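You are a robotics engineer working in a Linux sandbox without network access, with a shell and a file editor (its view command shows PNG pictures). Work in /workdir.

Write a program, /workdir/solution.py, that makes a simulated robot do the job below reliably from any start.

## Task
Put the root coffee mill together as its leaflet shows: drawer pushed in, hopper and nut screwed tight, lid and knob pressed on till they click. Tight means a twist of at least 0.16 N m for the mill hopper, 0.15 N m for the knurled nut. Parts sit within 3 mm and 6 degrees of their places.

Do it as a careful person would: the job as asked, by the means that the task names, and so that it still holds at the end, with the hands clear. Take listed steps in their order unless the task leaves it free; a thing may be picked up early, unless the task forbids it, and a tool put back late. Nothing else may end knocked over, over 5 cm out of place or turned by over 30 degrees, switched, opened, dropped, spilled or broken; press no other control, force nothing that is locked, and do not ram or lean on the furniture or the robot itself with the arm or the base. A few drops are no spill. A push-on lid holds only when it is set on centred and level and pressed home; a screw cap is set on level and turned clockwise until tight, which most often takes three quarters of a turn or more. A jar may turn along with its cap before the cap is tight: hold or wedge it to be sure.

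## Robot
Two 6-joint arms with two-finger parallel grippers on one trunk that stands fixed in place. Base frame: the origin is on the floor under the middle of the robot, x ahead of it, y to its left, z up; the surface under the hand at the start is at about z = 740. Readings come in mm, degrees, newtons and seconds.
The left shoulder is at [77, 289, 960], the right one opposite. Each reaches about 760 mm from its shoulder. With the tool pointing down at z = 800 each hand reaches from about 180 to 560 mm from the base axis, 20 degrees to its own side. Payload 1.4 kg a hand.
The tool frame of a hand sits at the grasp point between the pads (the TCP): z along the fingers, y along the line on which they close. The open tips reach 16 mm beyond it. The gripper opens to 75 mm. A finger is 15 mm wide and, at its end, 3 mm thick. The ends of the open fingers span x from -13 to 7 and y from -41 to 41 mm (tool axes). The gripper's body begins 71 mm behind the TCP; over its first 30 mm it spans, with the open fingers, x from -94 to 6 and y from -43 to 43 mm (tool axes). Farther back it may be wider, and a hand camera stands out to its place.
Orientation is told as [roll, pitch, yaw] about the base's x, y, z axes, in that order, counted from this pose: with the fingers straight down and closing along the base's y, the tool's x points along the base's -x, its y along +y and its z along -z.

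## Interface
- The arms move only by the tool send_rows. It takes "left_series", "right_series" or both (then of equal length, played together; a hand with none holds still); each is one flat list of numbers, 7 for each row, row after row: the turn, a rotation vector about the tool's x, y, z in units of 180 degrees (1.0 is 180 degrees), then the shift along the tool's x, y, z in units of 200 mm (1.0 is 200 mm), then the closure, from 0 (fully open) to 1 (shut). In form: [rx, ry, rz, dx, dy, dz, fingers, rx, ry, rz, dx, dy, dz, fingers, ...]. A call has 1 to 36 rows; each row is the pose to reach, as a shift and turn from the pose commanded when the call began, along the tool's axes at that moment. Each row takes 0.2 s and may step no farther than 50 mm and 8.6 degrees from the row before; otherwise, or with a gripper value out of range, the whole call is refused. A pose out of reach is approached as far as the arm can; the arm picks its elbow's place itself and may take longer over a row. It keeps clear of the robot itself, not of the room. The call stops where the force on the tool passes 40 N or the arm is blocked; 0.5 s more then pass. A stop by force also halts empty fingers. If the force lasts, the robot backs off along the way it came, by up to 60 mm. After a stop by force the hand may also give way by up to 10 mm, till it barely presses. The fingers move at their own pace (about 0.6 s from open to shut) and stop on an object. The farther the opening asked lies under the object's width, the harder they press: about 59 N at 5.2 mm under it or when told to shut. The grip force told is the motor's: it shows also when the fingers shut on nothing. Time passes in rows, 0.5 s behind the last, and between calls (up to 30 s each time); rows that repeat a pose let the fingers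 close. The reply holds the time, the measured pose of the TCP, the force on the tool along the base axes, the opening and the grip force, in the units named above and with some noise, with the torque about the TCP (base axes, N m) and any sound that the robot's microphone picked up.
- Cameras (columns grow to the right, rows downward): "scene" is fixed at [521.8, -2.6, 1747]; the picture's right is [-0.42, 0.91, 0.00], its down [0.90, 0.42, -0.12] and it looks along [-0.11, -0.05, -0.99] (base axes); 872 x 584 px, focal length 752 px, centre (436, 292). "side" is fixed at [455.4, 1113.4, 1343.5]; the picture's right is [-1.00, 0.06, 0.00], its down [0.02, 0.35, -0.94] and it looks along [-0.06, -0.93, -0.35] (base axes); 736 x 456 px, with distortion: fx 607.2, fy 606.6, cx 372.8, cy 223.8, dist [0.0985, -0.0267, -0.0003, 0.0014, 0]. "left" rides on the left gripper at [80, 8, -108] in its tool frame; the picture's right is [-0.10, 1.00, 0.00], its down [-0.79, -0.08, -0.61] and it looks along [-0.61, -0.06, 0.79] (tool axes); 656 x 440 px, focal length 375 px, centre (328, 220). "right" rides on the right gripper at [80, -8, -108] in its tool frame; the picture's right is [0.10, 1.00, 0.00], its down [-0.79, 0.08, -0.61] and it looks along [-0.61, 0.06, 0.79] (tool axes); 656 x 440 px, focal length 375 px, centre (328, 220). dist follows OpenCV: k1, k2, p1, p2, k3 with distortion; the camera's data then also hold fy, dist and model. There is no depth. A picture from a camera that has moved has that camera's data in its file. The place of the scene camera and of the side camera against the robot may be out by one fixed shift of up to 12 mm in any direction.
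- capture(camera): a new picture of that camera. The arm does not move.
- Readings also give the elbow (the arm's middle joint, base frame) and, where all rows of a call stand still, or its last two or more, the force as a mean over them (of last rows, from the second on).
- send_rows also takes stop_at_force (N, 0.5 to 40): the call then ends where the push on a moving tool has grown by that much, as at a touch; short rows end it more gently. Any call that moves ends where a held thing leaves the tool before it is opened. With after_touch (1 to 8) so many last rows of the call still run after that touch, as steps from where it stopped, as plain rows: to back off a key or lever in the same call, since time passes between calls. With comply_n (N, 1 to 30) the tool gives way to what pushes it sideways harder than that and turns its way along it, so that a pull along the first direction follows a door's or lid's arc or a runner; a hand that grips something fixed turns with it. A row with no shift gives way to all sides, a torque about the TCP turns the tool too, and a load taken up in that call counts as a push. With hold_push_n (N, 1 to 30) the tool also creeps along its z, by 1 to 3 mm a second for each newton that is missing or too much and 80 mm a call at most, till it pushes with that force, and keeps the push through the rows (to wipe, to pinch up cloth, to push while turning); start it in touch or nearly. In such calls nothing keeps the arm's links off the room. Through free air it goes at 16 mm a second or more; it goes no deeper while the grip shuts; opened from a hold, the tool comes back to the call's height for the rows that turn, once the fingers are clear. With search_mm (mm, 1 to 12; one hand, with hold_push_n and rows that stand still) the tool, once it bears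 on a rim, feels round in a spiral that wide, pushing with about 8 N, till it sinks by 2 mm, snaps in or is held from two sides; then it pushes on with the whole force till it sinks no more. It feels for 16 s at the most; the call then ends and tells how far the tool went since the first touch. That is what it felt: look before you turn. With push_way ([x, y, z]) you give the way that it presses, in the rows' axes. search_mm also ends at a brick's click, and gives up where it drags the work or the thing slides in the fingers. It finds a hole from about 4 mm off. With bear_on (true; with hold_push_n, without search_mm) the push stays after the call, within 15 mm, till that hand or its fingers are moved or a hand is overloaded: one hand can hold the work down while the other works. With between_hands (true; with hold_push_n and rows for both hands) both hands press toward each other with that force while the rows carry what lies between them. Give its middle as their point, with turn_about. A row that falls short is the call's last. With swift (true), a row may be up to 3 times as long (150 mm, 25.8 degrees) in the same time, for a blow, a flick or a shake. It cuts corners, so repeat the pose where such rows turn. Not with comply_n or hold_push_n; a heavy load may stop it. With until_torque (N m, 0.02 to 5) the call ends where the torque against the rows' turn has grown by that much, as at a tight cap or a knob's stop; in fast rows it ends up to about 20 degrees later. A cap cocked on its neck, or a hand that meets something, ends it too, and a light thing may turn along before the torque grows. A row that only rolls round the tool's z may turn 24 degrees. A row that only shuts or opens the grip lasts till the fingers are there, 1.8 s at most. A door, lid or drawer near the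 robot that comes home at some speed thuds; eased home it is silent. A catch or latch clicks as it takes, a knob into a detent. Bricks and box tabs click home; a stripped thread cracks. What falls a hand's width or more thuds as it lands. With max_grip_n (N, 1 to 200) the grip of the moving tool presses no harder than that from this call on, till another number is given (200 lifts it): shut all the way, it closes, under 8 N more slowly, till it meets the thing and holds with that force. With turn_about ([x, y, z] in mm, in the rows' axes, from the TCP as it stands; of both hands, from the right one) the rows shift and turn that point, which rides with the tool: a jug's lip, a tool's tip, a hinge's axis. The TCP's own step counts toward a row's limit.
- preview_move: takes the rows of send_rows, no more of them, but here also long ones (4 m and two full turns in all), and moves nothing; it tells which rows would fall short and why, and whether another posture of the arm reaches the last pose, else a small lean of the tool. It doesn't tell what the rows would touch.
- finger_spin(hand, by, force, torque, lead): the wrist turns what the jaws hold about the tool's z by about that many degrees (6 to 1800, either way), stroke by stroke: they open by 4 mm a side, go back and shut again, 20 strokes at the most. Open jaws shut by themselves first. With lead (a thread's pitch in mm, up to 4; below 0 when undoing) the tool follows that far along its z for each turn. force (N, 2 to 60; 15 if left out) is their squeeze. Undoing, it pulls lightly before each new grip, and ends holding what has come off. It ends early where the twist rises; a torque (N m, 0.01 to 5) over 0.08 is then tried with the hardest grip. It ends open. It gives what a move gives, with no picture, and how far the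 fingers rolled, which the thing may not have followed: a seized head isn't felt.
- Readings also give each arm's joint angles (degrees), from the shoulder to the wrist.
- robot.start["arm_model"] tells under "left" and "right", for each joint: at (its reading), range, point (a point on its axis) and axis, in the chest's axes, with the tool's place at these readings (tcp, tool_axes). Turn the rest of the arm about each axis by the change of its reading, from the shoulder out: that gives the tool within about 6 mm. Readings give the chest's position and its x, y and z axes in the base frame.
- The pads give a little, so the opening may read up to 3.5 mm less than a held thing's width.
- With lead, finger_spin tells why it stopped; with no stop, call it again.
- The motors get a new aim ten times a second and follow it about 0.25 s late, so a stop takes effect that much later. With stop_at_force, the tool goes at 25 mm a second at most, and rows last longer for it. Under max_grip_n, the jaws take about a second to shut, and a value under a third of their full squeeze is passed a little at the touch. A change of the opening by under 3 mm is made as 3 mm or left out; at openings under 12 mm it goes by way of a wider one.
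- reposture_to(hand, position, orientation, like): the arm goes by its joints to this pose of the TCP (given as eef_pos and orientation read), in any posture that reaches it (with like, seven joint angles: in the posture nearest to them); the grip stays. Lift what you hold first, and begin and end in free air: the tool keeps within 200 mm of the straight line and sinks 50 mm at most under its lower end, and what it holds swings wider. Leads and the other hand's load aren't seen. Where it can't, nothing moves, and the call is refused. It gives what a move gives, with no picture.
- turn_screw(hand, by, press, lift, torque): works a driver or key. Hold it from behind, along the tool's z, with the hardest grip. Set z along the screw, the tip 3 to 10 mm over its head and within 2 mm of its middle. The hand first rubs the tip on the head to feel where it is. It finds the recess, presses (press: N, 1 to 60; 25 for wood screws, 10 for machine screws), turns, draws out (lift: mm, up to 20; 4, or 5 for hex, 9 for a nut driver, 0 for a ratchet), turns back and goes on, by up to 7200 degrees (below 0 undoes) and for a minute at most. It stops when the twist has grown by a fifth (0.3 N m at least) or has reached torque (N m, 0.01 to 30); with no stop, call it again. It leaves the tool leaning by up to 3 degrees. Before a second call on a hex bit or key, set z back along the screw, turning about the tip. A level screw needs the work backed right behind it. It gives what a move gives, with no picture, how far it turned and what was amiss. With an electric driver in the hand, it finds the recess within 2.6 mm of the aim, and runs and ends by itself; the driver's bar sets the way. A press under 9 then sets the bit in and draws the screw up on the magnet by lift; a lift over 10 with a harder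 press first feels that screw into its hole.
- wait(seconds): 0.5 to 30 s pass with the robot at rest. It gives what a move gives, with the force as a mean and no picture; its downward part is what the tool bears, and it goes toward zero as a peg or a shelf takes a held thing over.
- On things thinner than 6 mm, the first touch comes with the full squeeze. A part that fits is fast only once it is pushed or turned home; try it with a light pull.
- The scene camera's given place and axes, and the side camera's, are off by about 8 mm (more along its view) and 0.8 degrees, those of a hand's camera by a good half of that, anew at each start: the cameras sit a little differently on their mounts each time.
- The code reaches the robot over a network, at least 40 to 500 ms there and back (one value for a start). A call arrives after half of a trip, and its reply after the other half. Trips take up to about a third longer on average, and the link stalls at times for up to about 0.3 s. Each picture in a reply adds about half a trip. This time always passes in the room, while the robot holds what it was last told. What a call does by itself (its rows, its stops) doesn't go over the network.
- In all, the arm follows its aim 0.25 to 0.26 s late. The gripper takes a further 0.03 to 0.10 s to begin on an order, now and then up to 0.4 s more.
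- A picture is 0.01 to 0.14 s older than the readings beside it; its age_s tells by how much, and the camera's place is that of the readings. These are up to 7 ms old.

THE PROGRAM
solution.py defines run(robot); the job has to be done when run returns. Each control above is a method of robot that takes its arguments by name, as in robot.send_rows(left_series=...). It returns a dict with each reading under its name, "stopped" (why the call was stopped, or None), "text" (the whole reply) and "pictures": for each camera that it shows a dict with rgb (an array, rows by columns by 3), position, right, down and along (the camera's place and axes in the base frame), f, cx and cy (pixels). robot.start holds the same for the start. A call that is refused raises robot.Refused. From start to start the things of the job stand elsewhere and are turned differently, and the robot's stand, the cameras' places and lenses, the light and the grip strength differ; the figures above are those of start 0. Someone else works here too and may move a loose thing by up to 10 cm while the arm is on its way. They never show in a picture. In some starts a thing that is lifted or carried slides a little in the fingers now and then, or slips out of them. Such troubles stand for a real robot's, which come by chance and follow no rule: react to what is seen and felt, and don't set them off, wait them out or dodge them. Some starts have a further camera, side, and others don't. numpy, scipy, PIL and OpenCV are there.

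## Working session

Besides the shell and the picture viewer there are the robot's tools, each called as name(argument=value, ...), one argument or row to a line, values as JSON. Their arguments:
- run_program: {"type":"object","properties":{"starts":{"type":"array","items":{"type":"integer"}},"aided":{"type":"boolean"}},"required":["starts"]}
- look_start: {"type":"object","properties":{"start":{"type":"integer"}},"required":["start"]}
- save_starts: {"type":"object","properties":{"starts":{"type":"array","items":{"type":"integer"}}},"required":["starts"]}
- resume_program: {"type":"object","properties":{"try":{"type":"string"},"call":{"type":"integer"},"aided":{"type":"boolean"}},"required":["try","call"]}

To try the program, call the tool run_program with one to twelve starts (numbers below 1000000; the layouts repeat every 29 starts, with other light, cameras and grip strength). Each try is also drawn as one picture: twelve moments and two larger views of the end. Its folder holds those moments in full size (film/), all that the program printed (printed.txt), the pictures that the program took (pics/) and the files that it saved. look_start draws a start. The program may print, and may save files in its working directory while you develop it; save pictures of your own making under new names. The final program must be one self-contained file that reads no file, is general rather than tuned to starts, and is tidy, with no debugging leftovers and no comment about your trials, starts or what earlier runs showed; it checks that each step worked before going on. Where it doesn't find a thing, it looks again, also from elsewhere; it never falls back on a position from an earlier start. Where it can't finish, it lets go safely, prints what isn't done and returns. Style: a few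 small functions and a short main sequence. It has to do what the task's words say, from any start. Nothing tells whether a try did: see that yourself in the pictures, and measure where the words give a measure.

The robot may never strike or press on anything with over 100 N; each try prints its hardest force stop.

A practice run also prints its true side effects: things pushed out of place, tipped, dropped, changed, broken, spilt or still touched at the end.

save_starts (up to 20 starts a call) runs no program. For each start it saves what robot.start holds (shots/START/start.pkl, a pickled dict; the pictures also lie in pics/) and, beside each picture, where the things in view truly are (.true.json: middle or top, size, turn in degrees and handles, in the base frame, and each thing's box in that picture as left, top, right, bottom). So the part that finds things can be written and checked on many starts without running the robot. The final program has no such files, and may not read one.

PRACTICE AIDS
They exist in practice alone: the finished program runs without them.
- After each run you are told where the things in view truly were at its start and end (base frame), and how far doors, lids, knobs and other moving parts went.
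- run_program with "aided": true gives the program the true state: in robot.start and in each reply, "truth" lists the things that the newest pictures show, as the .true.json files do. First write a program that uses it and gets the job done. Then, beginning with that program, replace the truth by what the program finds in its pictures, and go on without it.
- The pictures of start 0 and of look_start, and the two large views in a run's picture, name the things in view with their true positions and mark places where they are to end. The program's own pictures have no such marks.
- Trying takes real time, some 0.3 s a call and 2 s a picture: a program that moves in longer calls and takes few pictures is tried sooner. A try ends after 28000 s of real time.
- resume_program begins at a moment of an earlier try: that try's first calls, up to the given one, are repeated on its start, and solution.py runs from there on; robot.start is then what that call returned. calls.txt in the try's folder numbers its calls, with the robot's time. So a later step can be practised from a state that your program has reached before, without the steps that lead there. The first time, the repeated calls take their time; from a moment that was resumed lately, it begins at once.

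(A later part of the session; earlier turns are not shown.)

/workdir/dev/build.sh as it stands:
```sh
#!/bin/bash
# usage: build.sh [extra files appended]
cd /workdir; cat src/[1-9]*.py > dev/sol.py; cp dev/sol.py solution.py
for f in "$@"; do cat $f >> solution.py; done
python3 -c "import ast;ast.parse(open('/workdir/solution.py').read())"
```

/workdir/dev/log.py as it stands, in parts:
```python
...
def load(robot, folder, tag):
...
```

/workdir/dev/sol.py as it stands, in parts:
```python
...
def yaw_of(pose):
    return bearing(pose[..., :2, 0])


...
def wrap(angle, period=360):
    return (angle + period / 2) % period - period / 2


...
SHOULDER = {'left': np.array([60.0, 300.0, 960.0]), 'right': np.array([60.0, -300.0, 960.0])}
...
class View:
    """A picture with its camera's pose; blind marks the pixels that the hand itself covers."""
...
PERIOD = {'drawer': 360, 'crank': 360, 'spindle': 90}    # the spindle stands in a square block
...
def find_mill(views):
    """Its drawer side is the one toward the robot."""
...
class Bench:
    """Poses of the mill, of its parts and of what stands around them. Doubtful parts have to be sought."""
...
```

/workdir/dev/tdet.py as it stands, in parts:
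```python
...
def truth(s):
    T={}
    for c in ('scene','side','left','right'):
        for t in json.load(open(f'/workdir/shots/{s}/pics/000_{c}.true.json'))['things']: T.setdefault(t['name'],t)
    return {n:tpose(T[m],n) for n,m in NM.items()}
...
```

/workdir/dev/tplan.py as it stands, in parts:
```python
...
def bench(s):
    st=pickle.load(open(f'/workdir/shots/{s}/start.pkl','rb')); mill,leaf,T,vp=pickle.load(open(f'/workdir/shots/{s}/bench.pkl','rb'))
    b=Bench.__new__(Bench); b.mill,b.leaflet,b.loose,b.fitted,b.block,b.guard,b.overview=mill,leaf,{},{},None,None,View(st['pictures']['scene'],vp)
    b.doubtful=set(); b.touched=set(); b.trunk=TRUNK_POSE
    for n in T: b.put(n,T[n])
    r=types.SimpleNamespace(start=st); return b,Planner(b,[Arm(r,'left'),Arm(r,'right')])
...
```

```bash
cd /workdir/dev; export OMP_NUM_THREADS=1; cat > tdet2.py <<'E'
import sys,json,time,pickle; sys.path.insert(0,'/workdir/dev')
from sol import *; from tdet import truth,NM
for s in map(int,sys.argv[1:]):
    st=pickle.load(open(f'/workdir/shots/{s}/start.pkl','rb')); v=View(st['pictures']['scene']); t0=time.time(); T=truth(s)
    try: b=Bench(v,find_mill([v]+[View(st['pictures'][d]) for d in SHOULDER]))
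    except Trouble as e: print(s,e); continue
    f=list(b.loose); off=np.median([(T[n]-b.loose[n])[:2,3] for n in f],0); out=f'{s:2d} off {off.round()} '
    for n in NM:
        if n not in f: out+=f'|{n} --'; continue
        e=norm((T[n]-b.loose[n])[:2,3]-off); y=wrap(yaw_of(b.loose[n])-yaw_of(T[n]),PERIOD[n]) if n in PERIOD else 0
        if e>8 or abs(y)>12: out+=f'|{n} {e:.0f} {y:.0f}'
    print(out,f'{time.time()-t0:.0f}s',flush=True)
E
(timeout 550 python3 tdet2.py $(seq 0 28) > /tmp/td.txt 2>&1 &) ; for a in "7" "22 nut:0:90" "13 spacer:0:90 spindle:0:95"; do timeout 250 python3 fake.py $a 2>&1 | tail -4; done; cat /tmp/td.txt
```

```text
The mill is put together.
Trouble with the nut: the left arm did not arrive: left the tool
The mill is put together.
Trouble with the spindle: there is no way to take the spindle
Trouble with the spindle: there is no way to take the spindle
Trouble with the spindle: there is no way to take the spindle
Not done: spindle, burr, hopper, lid, spacer, crank, nut, knob
 0 off [ 6. -5.]  6s
 1 off [ 4. -4.]  5s
 2 off [-9. -8.] |crank -- 5s
 3 off [-5. -0.]  4s
 4 off [12. -7.] |drawer --|spindle -- 6s
 5 off [-23.  10.]  6s
 6 off [  2. -13.] |burr --|crank --|nut -- 6s
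 7 off [ -6. -10.]  5s
 8 off [-23.  12.] |spacer -- 5s
 9 off [-7. -8.] |burr --|lid --|crank -- 5s
10 off [16.  3.] |drawer --|burr --|hopper -- 5s
11 off [-5. -4.] |burr --|hopper --|knob -- 6s
12 off [-9. -3.]  7s
13 off [  3. -33.] |burr 198 0|lid --|knob -- 6s
14 off [0. 3.]  6s
15 off [-5. 15.] |drawer -- 6s
16 off [-2.  5.] |nut -- 6s
17 off [6. 6.] |hopper -- 4s
18 off [4. 6.] |spindle --|lid 248 0 6s
19 off [ 0. -7.]  5s
```

```bash
cd /workdir/dev; export OMP_NUM_THREADS=1; cat /tmp/td.txt | tail -9; grep "CARRY\|TROUBLE\|EXAM" /tmp/fake/dbg.txt | head -20; cat ck.py; ls ../runs/*/ck_0.pkl | wc -l;  ls ../runs/*/ck_0.pkl | sed 's/.*start//; s/\/.*//' | sort -n | uniq | tr '\n' ' '
```

```text
13 off [  3. -33.] |burr 198 0|lid --|knob -- 6s
14 off [0. 3.]  6s
15 off [-5. 15.] |drawer -- 6s
16 off [-2.  5.] |nut -- 6s
17 off [6. 6.] |hopper -- 4s
18 off [4. 6.] |spindle --|lid 248 0 6s
19 off [ 0. -7.]  5s
20 off [-3. -2.] |spindle --|lid -- 4s
21 off [5. 3.] |burr --|knob -- 5s
[17] CARRY drawer left pitch 30 30 cost 2.2 tip 10 SEAT
[51] CARRY knob right pitch 20 20 cost 13.3 tip 11 ('aside', array([ 370.9, -309.4]), 0)
[72] CARRY spindle right pitch 23 23 cost 1.3 tip 55 SEAT
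[84] TROUBLE the right arm did not arrive: left the tool
[97]    EXAM spindle True [ 435.4 -173.3  749.2] -> [ 435.4 -173.3  749.2] tilt 95
[97] TROUBLE there is no way to take the spindle
[102] TROUBLE there is no way to take the spindle
[106] TROUBLE there is no way to take the spindle
[110] TROUBLE there is no way to take the spindle
[114] TROUBLE there is no way to take the spindle
"""ck.get(folder, tag) -> G, hands from a checkpoint with the current sol.py"""
import os,types,sys,glob
def get(folder,tag):
    os.makedirs('/tmp/fake',exist_ok=True); os.chdir('/tmp/fake')
    G={'__name__':'fake'}; exec(compile(open('/workdir/dev/sol.py').read(),'/workdir/dev/sol.py','exec'),G)
    H=dict(G); src=open('/workdir/dev/log.py').read(); H.update(_pk=__import__('pickle'),_H=[]); exec(src[src.index('def load('):],H)
    return G,H['load'](types.SimpleNamespace(start={}),folder,tag)
47
0 1 2 3 4 5 6 7 8 9 10 11 13 14 16 17 18 19 20 21 22 23 25 26 28 29 
```

```bash
cd /workdir/dev; export OMP_NUM_THREADS=1; cat > tdet3.py <<'E'
import sys,json,time,pickle,glob; sys.path.insert(0,'/workdir/dev')
from sol import *; from tdet import truth,NM
seen=set()
for f in sorted(glob.glob('/workdir/runs/*/ck_0.pkl'),reverse=True):
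    s=int(f.split('start')[1].split('/')[0])
    if s in seen: continue
    seen.add(s); rgb,fo,c,pose=pickle.load(open(f,'rb'))['ov']; v=View(dict(rgb=rgb,f=fo,cx=c[0]+.5,cy=c[1]+.5),pose); t0=time.time(); T=truth(s%29)
    try: b=Bench(v,find_mill([v]))
    except Trouble as e: print(s,e); continue
    f=list(b.loose); off=np.median([(T[n]-b.loose[n])[:2,3] for n in f],0); out=f'{s:2d} off {off.round()} '
    for n in NM:
        if n not in f: out+=f'|{n} --'; continue
        e=norm((T[n]-b.loose[n])[:2,3]-off); y=wrap(yaw_of(b.loose[n])-yaw_of(T[n]),PERIOD[n]) if n in PERIOD else 0
        if e>8 or abs(y)>12: out+=f'|{n} {e:.0f} {y:.0f}'
    print(out,flush=True)
E
python3 tdet3.py; python3 - <<'E'
import pickle,numpy as np
np.set_printoptions(precision=0,suppress=True)
m,l,T,v=pickle.load(open('/workdir/shots/13/bench.pkl','rb')); print(m[:3]); 
for n,p in T.items(): print(n,p[:2,3],(np.linalg.inv(m)@p)[:2,3])
print(np.linalg.inv(m)@[435.4,-173.3,749,1])
E
```

```text
 7 off [ -5. -11.] 
28 off [-3.  9.] 
23 off [ -4. -14.] 
22 off [-2.  4.] 
21 off [5. 2.] 
20 off [-3. -2.] 
18 off [3. 6.] 
17 off [7. 7.] 
16 off [-2.  5.] 
13 off [  3. -33.] |knob --
11 off [-5. -4.] 
10 off [17.  2.] 
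 8 off [-24.  12.] 
 5 off [-24.  11.] 
26 off [19. -0.] |spacer --
19 off [-0. -7.] 
14 off [-0.  3.] 
 9 off [-8. -8.] |crank --
25 off [ 8. -5.] 
 0 off [ 6. -4.] 
 2 off [-8. -7.] 
 6 off [  2. -13.] 
 4 off [12. -8.] 
 1 off [ 4. -4.] 
 3 off [-5. -1.] 
29 off [-14.   8.] 
[[ -1.  -1.   0. 531.]
 [  1.  -1.   0. -77.]
 [  0.   0.   1. 740.]]
drawer [556. 115.] [ 118. -154.]
spindle [ 388. -169.] [ 36. 166.]
burr [ 435. -247.] [-52. 188.]
hopper [656.  58.] [   7. -184.]
lid [345.   1.] [187.  76.]
spacer [ 293. -234.] [ 57. 279.]
crank [ 219. -154.] [166. 274.]
nut [398. -94.] [ 82. 106.]
knob [618. -87.] [-68. -55.]
[ -0. 135.   9.   1.]
```

```bash
cd /workdir; dev/build.sh dev/log.py
```

```text
(no output)
```

run_program(
  starts=[7,13,20,22,28,41,44,53,56,60,62,67],
)

```text
start 7: the program ran to its end; ended at 2655 s after 812 calls; force stops 0; side effects: mill crank on the floor; picture: runs/041_start7/film.png
truly, at the start (base frame, mm): mill drawer middle [427.0, -162.0, 758.0], turned -10.0 degrees; burr spindle middle [474.0, -268.0, 794.0], turned -166.0 degrees; ring burr middle [543.0, 6.0, 748.0], turned -86.0 degrees; spacer ring middle [672.0, -116.0, 744.0], turned -37.0 degrees; mill crank middle [518.0, 131.0, 753.0], turned -25.0 degrees; mill hopper middle [654.0, 17.0, 765.0], turned -94.0 degrees; hopper lid middle [363.0, -300.0, 749.0], turned -169.0 degrees; knurled nut middle [284.0, -32.0, 748.0], turned -166.0 degrees; crank knob middle [439.0, 67.0, 754.0], turned 171.0 degrees; roof peg middle [252.0, -380.0, 760.0], turned -135.0 degrees; spindle block middle [474.0, -268.0, 748.0], turned -166.0 degrees; peg block middle [235.0, -397.0, 751.0], turned -135.0 degrees; roof peg middle [218.0, -414.0,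 760.0], turned -135.0 degrees; leaf drying tray middle [136.0, -305.0, 751.0], turned -135.0 degrees; vent cowl middle [277.0, -475.0, 755.0], turned -135.0 degrees; coffee mill leaflet middle [676.0, -308.0, 873.0], turned -138.0 degrees
truly, at the end (base frame, mm): mill drawer middle [551.0, -97.0, 770.0], turned -135.0 degrees; burr spindle middle [564.0, -111.0, 856.0], turned -151.0 degrees; ring burr middle [564.0, -111.0, 828.0], turned -88.0 degrees; spacer ring middle [565.0, -111.0, 887.0], turned -62.0 degrees; mill crank middle [-7.0, 298.0, 9.0], turned 118.0 degrees; mill hopper middle [564.0, -111.0, 845.0], turned 20.0 degrees; hopper lid middle [564.0, -111.0, 874.0], turned -151.0 degrees; knurled nut middle [284.0, -32.0, 748.0], turned -166.0 degrees; crank knob middle [439.0, 67.0, 754.0], turned 171.0 degrees; root drying tray middle [153.0, -507.0, 751.0], turned -135.0 degrees; roof peg middle [218.0, -414.0, 760.0], turned -135.0 degrees; vent cowl middle [277.0, -475.0, 755.0], turned -135.0 degrees; peg block middle [235.0, -397.0, 751.0], turned -135.0 degrees; roof peg middle [252.0, -380.0, 760.0], turned -135.0 degrees; leaf drying tray middle [136.0, -305.0, 751.0], turned -135.0 degrees; drying safe leaflet middle [227.0, -863.0, 873.0], turned -135.0 degrees
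truly, parts that move: yellow mailer right inner wall turns from 90 (shut) to 0 (open) degrees: 0 at the start, 0 to 0 on the way, 0 at the end; yellow mailer right wall top turns from 90 (shut) to 0 (open) degrees: 0 at the start, 0 to 0 on the way, 0 at the end
Trouble with the spacer: the right hand is held up
Trouble with the crank: the left arm did not arrive: stopped in row 11 (left hand): the held thing left the tool; the commanded pose is now the measured one
Trouble with the crank: the crank was not found
Trouble with the crank: the crank was not found
Trouble with the crank: the crank was not found
Trouble with the crank: the crank was not found
Trouble with the crank: the crank was not found
Not done: crank, nut, knob

start 13: the program ran to its end; ended at 2375 s after 731 calls; force stops 0; side effects: none; picture: runs/041_start13/film.png
truly, at the start (base frame, mm): mill drawer middle [556.0, 115.0, 758.0], turned -55.0 degrees; burr spindle middle [388.0, -169.0, 794.0], turned -137.0 degrees; ring burr middle [435.0, -247.0, 748.0], turned 114.0 degrees; spacer ring middle [293.0, -234.0, 744.0], turned -64.0 degrees; mill crank middle [228.0, -123.0, 753.0], turned 74.0 degrees; mill hopper middle [656.0, 58.0, 765.0], turned 172.0 degrees; hopper lid middle [345.0, 1.0, 749.0], turned 14.0 degrees; knurled nut middle [398.0, -94.0, 748.0], turned -137.0 degrees; crank knob middle [618.0, -87.0, 754.0], turned 18.0 degrees; spindle block middle [388.0, -169.0, 748.0], turned -137.0 degrees; roof peg middle [216.0, -345.0, 760.0], turned -135.0 degrees; peg block middle [199.0, -362.0, 751.0], turned -135.0 degrees; roof peg middle [182.0, -379.0, 760.0], turned -135.0 degrees; vent cowl middle [242.0, -440.0, 755.0], turned -135.0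 degrees; leaf drying tray middle [100.0, -270.0, 751.0], turned -135.0 degrees; coffee mill leaflet middle [700.0, -238.0, 873.0], turned -126.0 degrees
truly, at the end (base frame, mm): mill drawer middle [515.0, -62.0, 770.0], turned -135.0 degrees; burr spindle middle [528.0, -76.0, 856.0], turned 40.0 degrees; ring burr middle [529.0, -76.0, 828.0], turned 130.0 degrees; spacer ring middle [528.0, -76.0, 887.0], turned -115.0 degrees; mill crank middle [506.0, -100.0, 905.0], turned -133.0 degrees; mill hopper middle [528.0, -76.0, 845.0], turned -76.0 degrees; hopper lid middle [528.0, -76.0, 874.0], turned -1.0 degrees; knurled nut middle [528.0, -76.0, 909.0], turned 76.0 degrees; crank knob middle [483.0, -124.0, 915.0], turned -15.0 degrees; root drying tray middle [118.0, -472.0, 751.0], turned -135.0 degrees; roof peg middle [182.0, -379.0, 760.0], turned -135.0 degrees; vent cowl middle [242.0, -440.0, 755.0], turned -135.0 degrees; peg block middle [199.0, -362.0, 751.0], turned -135.0 degrees; roof peg middle [216.0, -345.0, 760.0], turned -135.0 degrees; drying safe leaflet middle [191.0, -828.0, 873.0], turned -135.0 degrees; leaf drying tray middle [100.0, -270.0, 751.0], turned -135.0 degrees
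truly, parts that move: yellow mailer right inner wall turns from 90 (shut) to 0 (open) degrees: 0 at the start, 0 to 0 on the way, 0 at the end; yellow mailer right wall top turns from 90 (shut) to 0 (open) degrees: 0 at the start, 0 to 0 on the way, 0 at the end; yellow mailer right outer wall turns from 90 (shut) to 0 (open) degrees: -0 at the start, -0 to -0 on the way, -0 at the end
The mill is put together.

start 20: the program ran to its end; ended at 2216 s after 752 calls; force stops 0; side effects: none; picture: runs/041_start20/film.png
truly, at the start (base frame, mm): mill drawer middle [507.0, 41.0, 758.0], turned -159.0 degrees; burr spindle middle [413.0, -245.0, 794.0], turned -140.0 degrees; ring burr middle [334.0, -356.0, 748.0], turned -112.0 degrees; spacer ring middle [184.0, -105.0, 744.0], turned 13.0 degrees; mill crank middle [388.0, 83.0, 753.0], turned -128.0 degrees; mill hopper middle [624.0, -2.0, 765.0], turned 138.0 degrees; hopper lid middle [240.0, -166.0, 749.0], turned -69.0 degrees; knurled nut middle [703.0, -45.0, 748.0], turned -21.0 degrees; crank knob middle [381.0, -65.0, 754.0], turned -165.0 degrees; spindle block middle [413.0, -245.0, 748.0], turned -140.0 degrees; roof peg middle [181.0, -380.0, 760.0], turned -135.0 degrees; peg block middle [164.0, -397.0, 751.0], turned -135.0 degrees; roof peg middle [147.0, -414.0, 760.0], turned -135.0 degrees; leaf drying tray middle [65.0, -305.0, 751.0], turned -135.0 degrees; vent cowl middle [206.0, -475.0, 755.0], turned -135.0 degrees; coffee mill leaflet middle [602.0, -357.0, 873.0], turned -132.0 degrees
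truly, at the end (base frame, mm): mill drawer middle [480.0, -97.0, 770.0], turned -135.0 degrees; burr spindle middle [493.0, -111.0, 856.0], turned -144.0 degrees; ring burr middle [493.0, -111.0, 828.0], turned -81.0 degrees; spacer ring middle [493.0, -111.0, 887.0], turned 42.0 degrees; mill crank middle [469.0, -134.0, 905.0], turned -136.0 degrees; mill hopper middle [493.0, -111.0, 845.0], turned -69.0 degrees; hopper lid middle [493.0, -111.0, 874.0], turned -107.0 degrees; knurled nut middle [492.0, -112.0, 909.0], turned -55.0 degrees; crank knob middle [445.0, -157.0, 915.0], turned 166.0 degrees; roof peg middle [147.0, -414.0, 760.0], turned -135.0 degrees; vent cowl middle [206.0, -475.0, 755.0], turned -135.0 degrees; root drying tray middle [83.0, -507.0, 751.0], turned -135.0 degrees; roof peg middle [181.0, -380.0, 760.0], turned -135.0 degrees; peg block middle [164.0, -397.0, 751.0], turned -135.0 degrees; flower drying tray middle [-41.0, -412.0, 751.0], turned -135.0 degrees; leaf drying tray middle [65.0, -305.0, 751.0], turned -135.0 degrees
truly, parts that move: yellow mailer right inner wall turns from 90 (shut) to 0 (open) degrees: 0 at the start, 0 to 0 on the way, 0 at the end; yellow mailer right wall top turns from 90 (shut) to 0 (open) degrees: 0 at the start, 0 to 0 on the way, 0 at the end; yellow mailer right back ear turns from 90 (shut) to 0 (open) degrees: 0 at the start, 0 to 0 on the way, 0 at the end; yellow mailer right lid wing turns from 90 (shut) to 0 (open) degrees: 0 at the start, 0 to 0 on the way, 0 at the end
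Trouble with the nut: a pose is out of reach of the right arm
The mill is put together.

start 22: the program ran to its end; ended at 2630 s after 873 calls; force stops 0; side effects: none; picture: runs/041_start22/film.png
truly, at the start (base frame, mm): mill drawer middle [434.0, 115.0, 758.0], turned 168.0 degrees; burr spindle middle [623.0, -198.0, 794.0], turned -106.0 degrees; ring burr middle [541.0, 91.0, 748.0], turned -75.0 degrees; spacer ring middle [355.0, -146.0, 744.0], turned -119.0 degrees; mill crank middle [377.0, -75.0, 753.0], turned 29.0 degrees; mill hopper middle [656.0, 50.0, 765.0], turned 97.0 degrees; hopper lid middle [487.0, -159.0, 749.0], turned 20.0 degrees; knurled nut middle [711.0, 164.0, 748.0], turned -143.0 degrees; crank knob middle [480.0, -30.0, 754.0], turned 122.0 degrees; root coffee carton middle [397.0, 340.0, 750.0], turned 7.0 degrees; wrapped soap middle [542.0, 345.0, 749.0], turned -5.0 degrees; leaf drying tray middle [412.0, -470.0, 751.0], turned -90.0 degrees; spindle block middle [623.0, -198.0, 748.0], turned -106.0 degrees; yellow mailer right inner wall middle [455.0, 444.0, 741.0], turned to 0.0 degrees (shut 90.0, open 0.0); roof peg middle [547.0, -441.0, 760.0], turned -90.0 degrees
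truly, at the end (base frame, mm): mill drawer middle [558.0, -31.0, 770.0], turned -89.0 degrees; burr spindle middle [577.0, -31.0, 856.0], turned 172.0 degrees; ring burr middle [577.0, -30.0, 828.0], turned -76.0 degrees; spacer ring middle [577.0, -31.0, 887.0], turned -133.0 degrees; mill crank middle [576.0, -63.0, 905.0], turned -91.0 degrees; mill hopper middle [577.0, -30.0, 845.0], turned -111.0 degrees; hopper lid middle [577.0, -30.0, 874.0], turned 37.0 degrees; knurled nut middle [577.0, -31.0, 909.0], turned 81.0 degrees; crank knob middle [576.0, -96.0, 915.0], turned -179.0 degrees; leaf drying tray middle [412.0, -470.0, 751.0], turned -90.0 degrees; flower drying tray middle [412.0, -620.0, 751.0], turned -90.0 degrees
truly, parts that move: yellow mailer right inner wall turns from 90 (shut) to 0 (open) degrees: 0 at the start, 0 to 0 on the way, 0 at the end; yellow mailer right lid wing turns from 90 (shut) to 0 (open) degrees: 0 at the start, 0 to 0 on the way, 0 at the end; yellow mailer right front ear turns from 90 (shut) to 0 (open) degrees: -0 at the start, -0 to -0 on the way, -0 at the end; yellow mailer front wall turns from 90 (shut) to 0 (open) degrees: 0 at the start, 0 to 0 on the way, 0 at the end; yellow mailer right outer wall turns from 90 (shut) to 0 (open) degrees: -0 at the start, -0 to -0 on the way, -0 at the end
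The mill is put together.

start 28: the program ran to its end; ended at 2839 s after 859 calls; force stops 1, the hardest at 40 N; side effects: none; picture: runs/041_start28/film.png
truly, at the start (base frame, mm): mill drawer middle [645.0, 9.0, 758.0], turned 58.0 degrees; burr spindle middle [428.0, -296.0, 794.0], turned -151.0 degrees; ring burr middle [543.0, -271.0, 748.0], turned -143.0 degrees; spacer ring middle [383.0, -213.0, 744.0], turned 9.0 degrees; mill crank middle [312.0, -120.0, 753.0], turned 12.0 degrees; mill hopper middle [699.0, -121.0, 765.0], turned 20.0 degrees; hopper lid middle [536.0, 81.0, 749.0], turned 58.0 degrees; knurled nut middle [595.0, -227.0, 748.0], turned -113.0 degrees; crank knob middle [450.0, -83.0, 754.0], turned 161.0 degrees; roof peg middle [182.0, -450.0, 760.0], turned -135.0 degrees; vent cowl middle [242.0, -511.0, 755.0], turned -135.0 degrees; roof peg middle [216.0, -416.0, 760.0], turned -135.0 degrees; peg block middle [199.0, -433.0, 751.0], turned -135.0 degrees; root drying tray middle [118.0, -542.0, 751.0], turned -135.0 degrees; leaf drying tray middle [100.0, -341.0, 751.0], turned -135.0 degrees; flower drying tray middle [-6.0, -447.0, 751.0], turned -135.0 degrees
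truly, at the end (base frame, mm): mill drawer middle [515.0, -133.0, 770.0], turned -135.0 degrees; burr spindle middle [528.0, -147.0, 856.0], turned -51.0 degrees; ring burr middle [529.0, -146.0, 828.0], turned -143.0 degrees; spacer ring middle [528.0, -146.0, 887.0], turned 2.0 degrees; mill crank middle [505.0, -170.0, 905.0], turned -134.0 degrees; mill hopper middle [528.0, -146.0, 845.0], turned 25.0 degrees; hopper lid middle [528.0, -146.0, 874.0], turned 30.0 degrees; knurled nut middle [528.0, -147.0, 909.0], turned -83.0 degrees; crank knob middle [482.0, -194.0, 915.0], turned 140.0 degrees; roof peg middle [180.0, -450.0, 760.0], turned -129.0 degrees; root drying tray middle [118.0, -542.0, 751.0], turned -135.0 degrees; roof peg middle [209.0, -413.0, 760.0], turned -141.0 degrees; vent cowl middle [242.0, -511.0, 755.0], turned -135.0 degrees; peg block middle [194.0, -432.0, 751.0], turned -128.0 degrees; flower drying tray middle [-6.0, -447.0, 751.0], turned -135.0 degrees; leaf drying tray middle [100.0, -341.0, 751.0], turned -135.0 degrees
truly, parts that move: yellow mailer right inner wall turns from 90 (shut) to 0 (open) degrees: 0 at the start, 0 to 0 on the way, 0 at the end; yellow mailer right wall top turns from 90 (shut) to 0 (open) degrees: 0 at the start, 0 to 0 on the way, 0 at the end; yellow mailer right outer wall turns from 90 (shut) to 0 (open) degrees: -0 at the start, -0 to -0 on the way, -0 at the end; yellow mailer right back ear turns from 90 (shut) to 0 (open) degrees: 0 at the start, 0 to 0 on the way, 0 at the end; yellow mailer right lid wing turns from 90 (shut) to 0 (open) degrees: 0 at the start, 0 to 0 on the way, 0 at the end; yellow mailer right front ear turns from 90 (shut) to 0 (open) degrees: -0 at the start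, -0 to -0 on the way, -0 at the end
Trouble with the hopper: the right arm did not arrive: stopped in row 9 (right hand): the held thing left the tool; the commanded pose is now the measured one
Trouble with the hopper: the hopper was not found
Trouble with the hopper: the right arm did not arrive: stopped in row 5 (right hand): the held thing left the tool; the commanded pose is now the measured one
The mill is put together.

start 41: the program ran to its end; ended at 2505 s after 698 calls; force stops 0; side effects: none; picture: runs/041_start41/film.png
truly, at the start (base frame, mm): mill drawer middle [389.0, -23.0, 758.0], turned 102.0 degrees; burr spindle middle [552.0, -108.0, 794.0], turned -74.0 degrees; ring burr middle [545.0, 163.0, 748.0], turned 53.0 degrees; spacer ring middle [647.0, -139.0, 744.0], turned 38.0 degrees; mill crank middle [440.0, -155.0, 753.0], turned 89.0 degrees; mill hopper middle [356.0, 147.0, 765.0], turned -138.0 degrees; hopper lid middle [325.0, -158.0, 749.0], turned 52.0 degrees; knurled nut middle [418.0, 242.0, 748.0], turned -169.0 degrees; crank knob middle [260.0, 21.0, 754.0], turned 130.0 degrees; spindle block middle [552.0, -108.0, 748.0], turned -74.0 degrees; root coffee carton middle [347.0, 390.0, 750.0], turned 7.0 degrees; leaf drying tray middle [362.0, -420.0, 751.0], turned -90.0 degrees; roof peg middle [497.0, -391.0, 760.0], turned -90.0 degrees; wrapped soap middle [492.0, 395.0, 749.0], turned -5.0 degrees; peg block middle [497.0, -415.0, 751.0], turned -90.0 degrees; roof peg middle [497.0, -439.0, 760.0], turned -90.0 degrees
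truly, at the end (base frame, mm): mill drawer middle [508.0, 20.0, 770.0], turned -90.0 degrees; burr spindle middle [527.0, 20.0, 856.0], turned -60.0 degrees; ring burr middle [527.0, 20.0, 828.0], turned 39.0 degrees; spacer ring middle [647.0, -139.0, 744.0], turned 38.0 degrees; mill crank middle [440.0, -155.0, 753.0], turned 89.0 degrees; mill hopper middle [527.0, 20.0, 845.0], turned 1.0 degrees; hopper lid middle [527.0, 20.0, 874.0], turned 81.0 degrees; knurled nut middle [418.0, 242.0, 748.0], turned -169.0 degrees; crank knob middle [260.0, 21.0, 754.0], turned 130.0 degrees; yellow mailer right front ear middle [322.0, 571.0, 741.0], turned to -0.0 degrees (shut 90.0, open 0.0); flower drying tray middle [362.0, -570.0, 751.0], turned -90.0 degrees; yellow mailer front wall middle [321.0, 690.0, 741.0], turned to 0.0 degrees (shut 90.0, open 0.0); root coffee carton middle [347.0, 390.0, 750.0], turned 7.0 degrees; leaf drying tray middle [362.0, -420.0, 751.0], turned -90.0 degrees; yellow mailer right wall top middle [405.0, 527.0, 741.0], turned to 0.0 degrees (shut 90.0, open 0.0); yellow mailer right outer wall middle [405.0, 561.0, 741.0], turned to -0.0 degrees (shut 90.0, open 0.0)
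truly, parts that move: yellow mailer right front ear turns from 90 (shut) to 0 (open) degrees: -0 at the start, -0 to -0 on the way, -0 at the end; yellow mailer front wall turns from 90 (shut) to 0 (open) degrees: 0 at the start, 0 to 0 on the way, 0 at the end; yellow mailer right wall top turns from 90 (shut) to 0 (open) degrees: 0 at the start, 0 to 0 on the way, 0 at the end; yellow mailer right outer wall turns from 90 (shut) to 0 (open) degrees: -0 at the start, -0 to -0 on the way, -0 at the end; yellow mailer right inner wall turns from 90 (shut) to 0 (open) degrees: 0 at the start, 0 to 0 on the way, 0 at the end; yellow mailer right lid wing turns from 90 (shut) to 0 (open) degrees: 0 at the start, 0 to 0 on the way, 0 at the end; yellow mailer right back ear turns from 90 (shut) to 0 (open) degrees: 0 at the start, 0 to 0 on the way, 0 at the end
Trouble with the spacer: the spacer was not found
Trouble with the spacer: the spacer was not found
Trouble with the spacer: the spacer was not found
Trouble with the spacer: the spacer was not found
Trouble with the spacer: the spacer was not found
Not done: spacer, crank, nut, knob

start 44: the program ran to its end; ended at 2085 s after 648 calls; force stops 0; side effects: none; picture: runs/041_start44/film.png
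truly, at the start (base frame, mm): mill drawer middle [379.0, 460.0, 758.0], turned -116.0 degrees; burr spindle middle [590.0, 156.0, 794.0], turned -70.0 degrees; ring burr middle [510.0, 206.0, 748.0], turned -54.0 degrees; spacer ring middle [469.0, 41.0, 744.0], turned -35.0 degrees; mill crank middle [546.0, 496.0, 753.0], turned 44.0 degrees; mill hopper middle [426.0, 258.0, 765.0], turned 34.0 degrees; hopper lid middle [335.0, 142.0, 749.0], turned 31.0 degrees; knurled nut middle [342.0, 326.0, 748.0], turned 60.0 degrees; crank knob middle [648.0, 395.0, 754.0], turned -72.0 degrees; leaf drying tray middle [362.0, -120.0, 751.0], turned -90.0 degrees; roof peg middle [497.0, -91.0, 760.0], turned -90.0 degrees; peg block middle [497.0, -115.0, 751.0], turned -90.0 degrees; roof peg middle [497.0, -139.0, 760.0], turned -90.0 degrees; flower drying tray middle [362.0, -270.0, 751.0], turned -90.0 degrees; spindle block middle [590.0, 156.0, 748.0], turned -70.0 degrees; vent cowl middle [582.0, -140.0, 755.0], turned -90.0 degrees
truly, at the end (base frame, mm): mill drawer middle [508.0, 321.0, 770.0], turned -90.0 degrees; burr spindle middle [527.0, 320.0, 856.0], turned 171.0 degrees; ring burr middle [528.0, 320.0, 828.0], turned -40.0 degrees; spacer ring middle [527.0, 320.0, 887.0], turned 0.0 degrees; mill crank middle [526.0, 287.0, 905.0], turned -92.0 degrees; mill hopper middle [527.0, 320.0, 845.0], turned -166.0 degrees; hopper lid middle [527.0, 320.0, 874.0], turned 62.0 degrees; knurled nut middle [527.0, 319.0, 909.0], turned -89.0 degrees; crank knob middle [525.0, 254.0, 915.0], turned -79.0 degrees; root coffee carton middle [347.0, 690.0, 750.0], turned 7.0 degrees; safe roof middle [372.0, -655.0, 757.0], turned -90.0 degrees
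truly, parts that move: yellow mailer right inner wall turns from 90 (shut) to 0 (open) degrees: 0 at the start, 0 to 0 on the way, 0 at the end; yellow mailer right wall top turns from 90 (shut) to 0 (open) degrees: 0 at the start, 0 to 0 on the way, 0 at the end; yellow mailer right outer wall turns from 90 (shut) to 0 (open) degrees: -0 at the start, -0 to -0 on the way, -0 at the end; yellow mailer right front ear turns from 90 (shut) to 0 (open) degrees: -0 at the start, -0 to -0 on the way, -0 at the end; yellow mailer right back ear turns from 90 (shut) to 0 (open) degrees: 0 at the start, 0 to 0 on the way, 0 at the end
Trouble with the drawer: the left arm did not arrive: stopped in row 6 (left hand): the held thing left the tool; the commanded pose is now the measured one
The mill is put together.

start 53: the program ran to its end; ended at 1965 s after 602 calls; force stops 0; side effects: none; picture: runs/041_start53/film.png
truly, at the start (base frame, mm): mill drawer middle [484.0, -17.0, 758.0], turned -83.0 degrees; burr spindle middle [358.0, -293.0, 794.0], turned -154.0 degrees; ring burr middle [301.0, -128.0, 748.0], turned 29.0 degrees; spacer ring middle [273.0, -83.0, 744.0], turned -40.0 degrees; mill crank middle [207.0, -91.0, 753.0], turned 125.0 degrees; mill hopper middle [308.0, 14.0, 765.0], turned 1.0 degrees; hopper lid middle [501.0, -256.0, 749.0], turned 157.0 degrees; knurled nut middle [526.0, 124.0, 748.0], turned 35.0 degrees; crank knob middle [234.0, -37.0, 754.0], turned -51.0 degrees; spindle block middle [358.0, -293.0, 748.0], turned -154.0 degrees; roof peg middle [146.0, -416.0, 760.0], turned -135.0 degrees; coffee mill leaflet middle [612.0, -368.0, 873.0], turned -133.0 degrees; peg block middle [129.0, -433.0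, 751.0], turned -135.0 degrees; vent cowl middle [171.0, -511.0, 755.0], turned -135.0 degrees; leaf drying tray middle [30.0, -341.0, 751.0], turned -135.0 degrees
truly, at the end (base frame, mm): mill drawer middle [444.0, -134.0, 770.0], turned -135.0 degrees; burr spindle middle [457.0, -147.0, 856.0], turned 39.0 degrees; ring burr middle [458.0, -146.0, 828.0], turned 0.0 degrees; spacer ring middle [457.0, -146.0, 887.0], turned -95.0 degrees; mill crank middle [435.0, -170.0, 905.0], turned -134.0 degrees; mill hopper middle [457.0, -146.0, 845.0], turned 80.0 degrees; hopper lid middle [457.0, -146.0, 874.0], turned 174.0 degrees; knurled nut middle [457.0, -147.0, 909.0], turned -102.0 degrees; crank knob middle [412.0, -194.0, 915.0], turned -112.0 degrees; vent cowl middle [171.0, -511.0, 755.0], turned -135.0 degrees; roof peg middle [146.0, -416.0, 760.0], turned -135.0 degrees; root drying tray middle [47.0, -542.0, 751.0], turned -135.0 degrees; peg block middle [129.0, -433.0, 751.0], turned -135.0 degrees; leaf drying tray middle [30.0, -341.0, 751.0], turned -135.0 degrees; drying safe leaflet middle [121.0, -899.0, 873.0], turned -135.0 degrees
truly, parts that move: yellow mailer right inner wall turns from 90 (shut) to 0 (open) degrees: 0 at the start, 0 to 0 on the way, 0 at the end; yellow mailer right wall top turns from 90 (shut) to 0 (open) degrees: 0 at the start, 0 to 0 on the way, 0 at the end; yellow mailer right outer wall turns from 90 (shut) to 0 (open) degrees: -0 at the start, -0 to -0 on the way, -0 at the end; yellow mailer right front ear turns from 90 (shut) to 0 (open) degrees: -0 at the start, -0 to -0 on the way, -0 at the end; yellow mailer right back ear turns from 90 (shut) to 0 (open) degrees: 0 at the start, 0 to 0 on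 the way, 0 at the end
Trouble with the drawer: the drawer is not home
The mill is put together.

start 56: the program ran to its end; ended at 1853 s after 679 calls; force stops 0; side effects: none; picture: runs/041_start56/film.png
truly, at the start (base frame, mm): mill drawer middle [294.0, -131.0, 758.0], turned 161.0 degrees; burr spindle middle [440.0, -324.0, 794.0], turned -101.0 degrees; ring burr middle [203.0, -221.0, 748.0], turned -22.0 degrees; spacer ring middle [604.0, -110.0, 744.0], turned 137.0 degrees; mill crank middle [327.0, 0.0, 753.0], turned 161.0 degrees; mill hopper middle [569.0, 13.0, 765.0], turned -4.0 degrees; hopper lid middle [507.0, -260.0, 749.0], turned 113.0 degrees; knurled nut middle [427.0, -33.0, 748.0], turned -14.0 degrees; crank knob middle [460.0, 198.0, 754.0], turned -2.0 degrees; spindle block middle [440.0, -324.0, 748.0], turned -101.0 degrees; roof peg middle [146.0, -416.0, 760.0], turned -135.0 degrees; peg block middle [129.0, -433.0, 751.0], turned -135.0 degrees; roof peg middle [112.0, -450.0, 760.0], turned -135.0 degrees; vent cowl middle [171.0, -511.0, 755.0], turned -135.0 degrees; leaf drying tray middle [30.0, -341.0, 751.0], turned -135.0 degrees; coffee mill leaflet middle [666.0, -325.0, 873.0], turned -133.0 degrees
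truly, at the end (base frame, mm): mill drawer middle [445.0, -132.0, 770.0], turned -135.0 degrees; burr spindle middle [457.0, -147.0, 856.0], turned -52.0 degrees; ring burr middle [458.0, -146.0, 828.0], turned -161.0 degrees; spacer ring middle [457.0, -146.0, 887.0], turned 98.0 degrees; mill crank middle [434.0, -169.0, 905.0], turned -136.0 degrees; mill hopper middle [457.0, -146.0, 845.0], turned 134.0 degrees; hopper lid middle [457.0, -146.0, 874.0], turned 151.0 degrees; knurled nut middle [457.0, -147.0, 909.0], turned 58.0 degrees; crank knob middle [410.0, -192.0, 915.0], turned 42.0 degrees; roof peg middle [112.0, -450.0, 760.0], turned -135.0 degrees; vent cowl middle [171.0, -511.0, 755.0], turned -135.0 degrees; roof peg middle [146.0, -416.0, 760.0], turned -135.0 degrees; root drying tray middle [47.0, -542.0, 751.0], turned -135.0 degrees; peg block middle [129.0, -433.0, 751.0], turned -135.0 degrees; flower drying tray middle [-76.0, -447.0, 751.0], turned -135.0 degrees; leaf drying tray middle [30.0, -341.0, 751.0], turned -135.0 degrees
truly, parts that move: yellow mailer right inner wall turns from 90 (shut) to 0 (open) degrees: 0 at the start, 0 to 0 on the way, 0 at the end; yellow mailer right wall top turns from 90 (shut) to 0 (open) degrees: 0 at the start, 0 to 0 on the way, 0 at the end; yellow mailer right outer wall turns from 90 (shut) to 0 (open) degrees: -0 at the start, -0 to -0 on the way, -0 at the end; yellow mailer right back ear turns from 90 (shut) to 0 (open) degrees: 0 at the start, 0 to 0 on the way, 0 at the end; yellow mailer right lid wing turns from 90 (shut) to 0 (open) degrees: 0 at the start, 0 to 0 on the way, 0 at the end; yellow mailer right front ear turns from 90 (shut) to 0 (open) degrees: -0 at the start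, -0 to -0 on the way, -0 at the end
Trouble with the burr: the right arm did not arrive: stopped in row 5 (right hand): the arm was blocked (forearm on something outside); the commanded pose is now the measured one
Trouble with the lid: the right arm did not arrive: stopped in row 7 (right hand): the held thing left the tool; the commanded pose is now the measured one
Trouble with the lid: the right arm did not arrive: stopped in row 7 (right hand): the held thing left the tool; the commanded pose is now the measured one
The mill is put together.

start 60: the program ran to its end; ended at 2566 s after 832 calls; force stops 0; side effects: none; picture: runs/041_start60/film.png
truly, at the start (base frame, mm): mill drawer middle [594.0, 237.0, 758.0], turned 114.0 degrees; burr spindle middle [535.0, -161.0, 794.0], turned -94.0 degrees; ring burr middle [461.0, 129.0, 748.0], turned 80.0 degrees; spacer ring middle [599.0, -144.0, 744.0], turned -40.0 degrees; mill crank middle [433.0, -212.0, 753.0], turned 153.0 degrees; mill hopper middle [379.0, 152.0, 765.0], turned 7.0 degrees; hopper lid middle [359.0, 22.0, 749.0], turned 76.0 degrees; knurled nut middle [571.0, 118.0, 748.0], turned 138.0 degrees; crank knob middle [390.0, -68.0, 754.0], turned 150.0 degrees; leaf drying tray middle [362.0, -420.0, 751.0], turned -90.0 degrees; flower drying tray middle [362.0, -570.0, 751.0], turned -90.0 degrees; roof peg middle [497.0, -439.0, 760.0], turned -90.0 degrees; roof peg middle [497.0, -391.0, 760.0], turned -90.0 degrees; root coffee carton middle [347.0, 390.0, 750.0], turned 7.0 degrees; peg block middle [497.0, -415.0, 751.0], turned -90.0 degrees; root drying tray middle [517.0, -550.0, 751.0], turned -90.0 degrees
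truly, at the end (base frame, mm): mill drawer middle [508.0, 21.0, 770.0], turned -90.0 degrees; burr spindle middle [527.0, 19.0, 856.0], turned -8.0 degrees; ring burr middle [527.0, 20.0, 828.0], turned 66.0 degrees; spacer ring middle [527.0, 20.0, 887.0], turned -28.0 degrees; mill crank middle [526.0, -13.0, 905.0], turned -91.0 degrees; mill hopper middle [527.0, 20.0, 845.0], turned 126.0 degrees; hopper lid middle [527.0, 20.0, 874.0], turned 90.0 degrees; knurled nut middle [527.0, 19.0, 909.0], turned -112.0 degrees; crank knob middle [526.0, -46.0, 915.0], turned 180.0 degrees; yellow mailer right front ear middle [322.0, 571.0, 741.0], turned to -0.0 degrees (shut 90.0, open 0.0); flower drying tray middle [362.0, -570.0, 751.0], turned -90.0 degrees; leaf drying tray middle [362.0, -420.0, 751.0], turned -90.0 degrees; yellow mailer front wall middle [321.0, 690.0, 741.0], turned to 0.0 degrees (shut 90.0, open 0.0); root coffee carton middle [347.0, 390.0, 750.0], turned 7.0 degrees; yellow mailer right wall top middle [405.0, 527.0, 741.0], turned to 0.0 degrees (shut 90.0, open 0.0); yellow mailer right outer wall middle [405.0, 561.0, 741.0], turned to -0.0 degrees (shut 90.0, open 0.0)
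truly, parts that move: yellow mailer right front ear turns from 90 (shut) to 0 (open) degrees: -0 at the start, -0 to -0 on the way, -0 at the end; yellow mailer front wall turns from 90 (shut) to 0 (open) degrees: 0 at the start, 0 to 0 on the way, 0 at the end; yellow mailer right wall top turns from 90 (shut) to 0 (open) degrees: 0 at the start, 0 to 0 on the way, 0 at the end; yellow mailer right outer wall turns from 90 (shut) to 0 (open) degrees: -0 at the start, -0 to -0 on the way, -0 at the end; yellow mailer right inner wall turns from 90 (shut) to 0 (open) degrees: 0 at the start, 0 to 0 on the way, 0 at the end; yellow mailer right back ear turns from 90 (shut) to 0 (open) degrees: 0 at the start, 0 to 0 on the way, 0 at the end; yellow mailer right lid wing turns from 90 (shut) to 0 (open) degrees: 0 at the start, 0 to 0 on the way, 0 at the end
Trouble with the drawer: the drawer is not home
Trouble with the hopper: the left arm did not arrive: stopped in row 7 (left hand): the held thing left the tool; the commanded pose is now the measured one
Trouble with the crank: the right arm did not arrive: stopped in row 9 (right hand): the held thing left the tool; the commanded pose is now the measured one
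The mill is put together.

start 62: the program ran to its end; ended at 2245 s after 741 calls; force stops 0; side effects: none; picture: runs/041_start62/film.png
truly, at the start (base frame, mm): mill drawer middle [367.0, 101.0, 758.0], turned -112.0 degrees; burr spindle middle [627.0, -7.0, 794.0], turned -101.0 degrees; ring burr middle [543.0, -198.0, 748.0], turned -101.0 degrees; spacer ring middle [298.0, -68.0, 744.0], turned -39.0 degrees; mill crank middle [378.0, -26.0, 753.0], turned 68.0 degrees; mill hopper middle [631.0, 213.0, 765.0], turned 12.0 degrees; hopper lid middle [467.0, -107.0, 749.0], turned 59.0 degrees; knurled nut middle [505.0, 319.0, 748.0], turned 173.0 degrees; crank knob middle [494.0, 232.0, 754.0], turned 141.0 degrees; flower drying tray middle [362.0, -470.0, 751.0], turned -90.0 degrees; root coffee carton middle [347.0, 490.0, 750.0], turned 7.0 degrees; leaf drying tray middle [362.0, -320.0, 751.0], turned -90.0 degrees; yellow mailer right inner wall middle [405.0, 594.0, 741.0], turned to 0.0 degrees (shut 90.0, open 0.0); roof peg middle [497.0, -339.0, 760.0], turned -90.0 degrees; yellow mailer right front ear middle [321.0, 671.0, 741.0], turned to -0.0 degrees (shut 90.0, open 0.0); root drying tray middle [517.0, -450.0, 751.0], turned -90.0 degrees
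truly, at the end (base frame, mm): mill drawer middle [508.0, 121.0, 770.0], turned -90.0 degrees; burr spindle middle [527.0, 120.0, 856.0], turned -7.0 degrees; ring burr middle [527.0, 120.0, 828.0], turned -71.0 degrees; spacer ring middle [527.0, 120.0, 887.0], turned 3.0 degrees; mill crank middle [527.0, 87.0, 905.0], turned -90.0 degrees; mill hopper middle [527.0, 120.0, 845.0], turned 130.0 degrees; hopper lid middle [527.0, 120.0, 874.0], turned 89.0 degrees; knurled nut middle [527.0, 119.0, 909.0], turned -154.0 degrees; crank knob middle [527.0, 54.0, 915.0], turned -175.0 degrees; root coffee carton middle [347.0, 490.0, 750.0], turned 7.0 degrees; flower drying tray middle [362.0, -470.0, 751.0], turned -90.0 degrees; yellow mailer right front ear middle [321.0, 671.0, 741.0], turned to -0.0 degrees (shut 90.0, open 0.0); yellow mailer right inner wall middle [405.0, 594.0, 741.0], turned to 0.0 degrees (shut 90.0, open 0.0); yellow mailer right wall top middle [405.0, 627.0, 741.0], turned to 0.0 degrees (shut 90.0, open 0.0); leaf drying tray middle [362.0, -320.0, 751.0], turned -90.0 degrees; yellow mailer right outer wall middle [405.0, 661.0, 741.0], turned to -0.0 degrees (shut 90.0, open 0.0)
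truly, parts that move: yellow mailer right inner wall turns from 90 (shut) to 0 (open) degrees: 0 at the start, 0 to 0 on the way, 0 at the end; yellow mailer right front ear turns from 90 (shut) to 0 (open) degrees: -0 at the start, -0 to -0 on the way, -0 at the end; yellow mailer right wall top turns from 90 (shut) to 0 (open) degrees: 0 at the start, 0 to 0 on the way, 0 at the end; yellow mailer right outer wall turns from 90 (shut) to 0 (open) degrees: -0 at the start, -0 to -0 on the way, -0 at the end; yellow mailer right back ear turns from 90 (shut) to 0 (open) degrees: 0 at the start, 0 to 0 on the way, 0 at the end; yellow mailer right lid wing turns from 90 (shut) to 0 (open) degrees: 0 at the start, 0 to 0 on the way, 0 at the end
Trouble with the hopper: the left arm did not arrive: stopped in row 7 (left hand): the held thing left the tool; the commanded pose is now the measured one
The mill is put together.

start 67: the program ran to its end; ended at 2096 s after 677 calls; force stops 0; side effects: none; picture: runs/041_start67/film.png
truly, at the start (base frame, mm): mill drawer middle [537.0, 79.0, 758.0], turned -68.0 degrees; burr spindle middle [388.0, -200.0, 794.0], turned -161.0 degrees; ring burr middle [418.0, 160.0, 748.0], turned 65.0 degrees; spacer ring middle [424.0, -102.0, 744.0], turned -90.0 degrees; mill crank middle [535.0, -209.0, 753.0], turned -92.0 degrees; mill hopper middle [670.0, 113.0, 765.0], turned -33.0 degrees; hopper lid middle [380.0, -4.0, 749.0], turned 162.0 degrees; knurled nut middle [470.0, -14.0, 748.0], turned 133.0 degrees; crank knob middle [504.0, 213.0, 754.0], turned -54.0 degrees; vent cowl middle [242.0, -440.0, 755.0], turned -135.0 degrees; roof peg middle [182.0, -379.0, 760.0], turned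 -135.0 degrees; roof peg middle [216.0, -345.0, 760.0], turned -135.0 degrees; peg block middle [199.0, -362.0, 751.0], turned -135.0 degrees; root drying tray middle [118.0, -472.0, 751.0], turned -135.0 degrees; leaf drying tray middle [100.0, -270.0, 751.0], turned -135.0 degrees; spindle block middle [388.0, -200.0, 748.0], turned -161.0 degrees
truly, at the end (base frame, mm): mill drawer middle [516.0, -62.0, 770.0], turned -135.0 degrees; burr spindle middle [528.0, -76.0, 856.0], turned -141.0 degrees; ring burr middle [529.0, -76.0, 828.0], turned 49.0 degrees; spacer ring middle [528.0, -76.0, 887.0], turned -89.0 degrees; mill crank middle [505.0, -99.0, 905.0], turned -134.0 degrees; mill hopper middle [528.0, -76.0, 845.0], turned 75.0 degrees; hopper lid middle [528.0, -76.0, 874.0], turned 146.0 degrees; knurled nut middle [528.0, -76.0, 909.0], turned 104.0 degrees; crank knob middle [482.0, -123.0, 915.0], turned -24.0 degrees; root drying tray middle [118.0, -472.0, 751.0], turned -135.0 degrees; roof peg middle [182.0, -379.0, 760.0], turned -135.0 degrees; vent cowl middle [242.0, -440.0, 755.0], turned -135.0 degrees; peg block middle [199.0, -362.0, 751.0], turned -135.0 degrees; roof peg middle [216.0, -345.0, 760.0], turned -135.0 degrees; flower drying tray middle [-6.0, -376.0, 751.0], turned -135.0 degrees; drying safe leaflet middle [191.0, -828.0, 873.0], turned -135.0 degrees
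truly, parts that move: yellow mailer right inner wall turns from 90 (shut) to 0 (open) degrees: 0 at the start, 0 to 0 on the way, 0 at the end; yellow mailer right wall top turns from 90 (shut) to 0 (open) degrees: 0 at the start, 0 to 0 on the way, 0 at the end; yellow mailer right back ear turns from 90 (shut) to 0 (open) degrees: 0 at the start, 0 to 0 on the way, 0 at the end; yellow mailer right outer wall turns from 90 (shut) to 0 (open) degrees: -0 at the start, -0 to -0 on the way, -0 at the end
The mill is put together.
```

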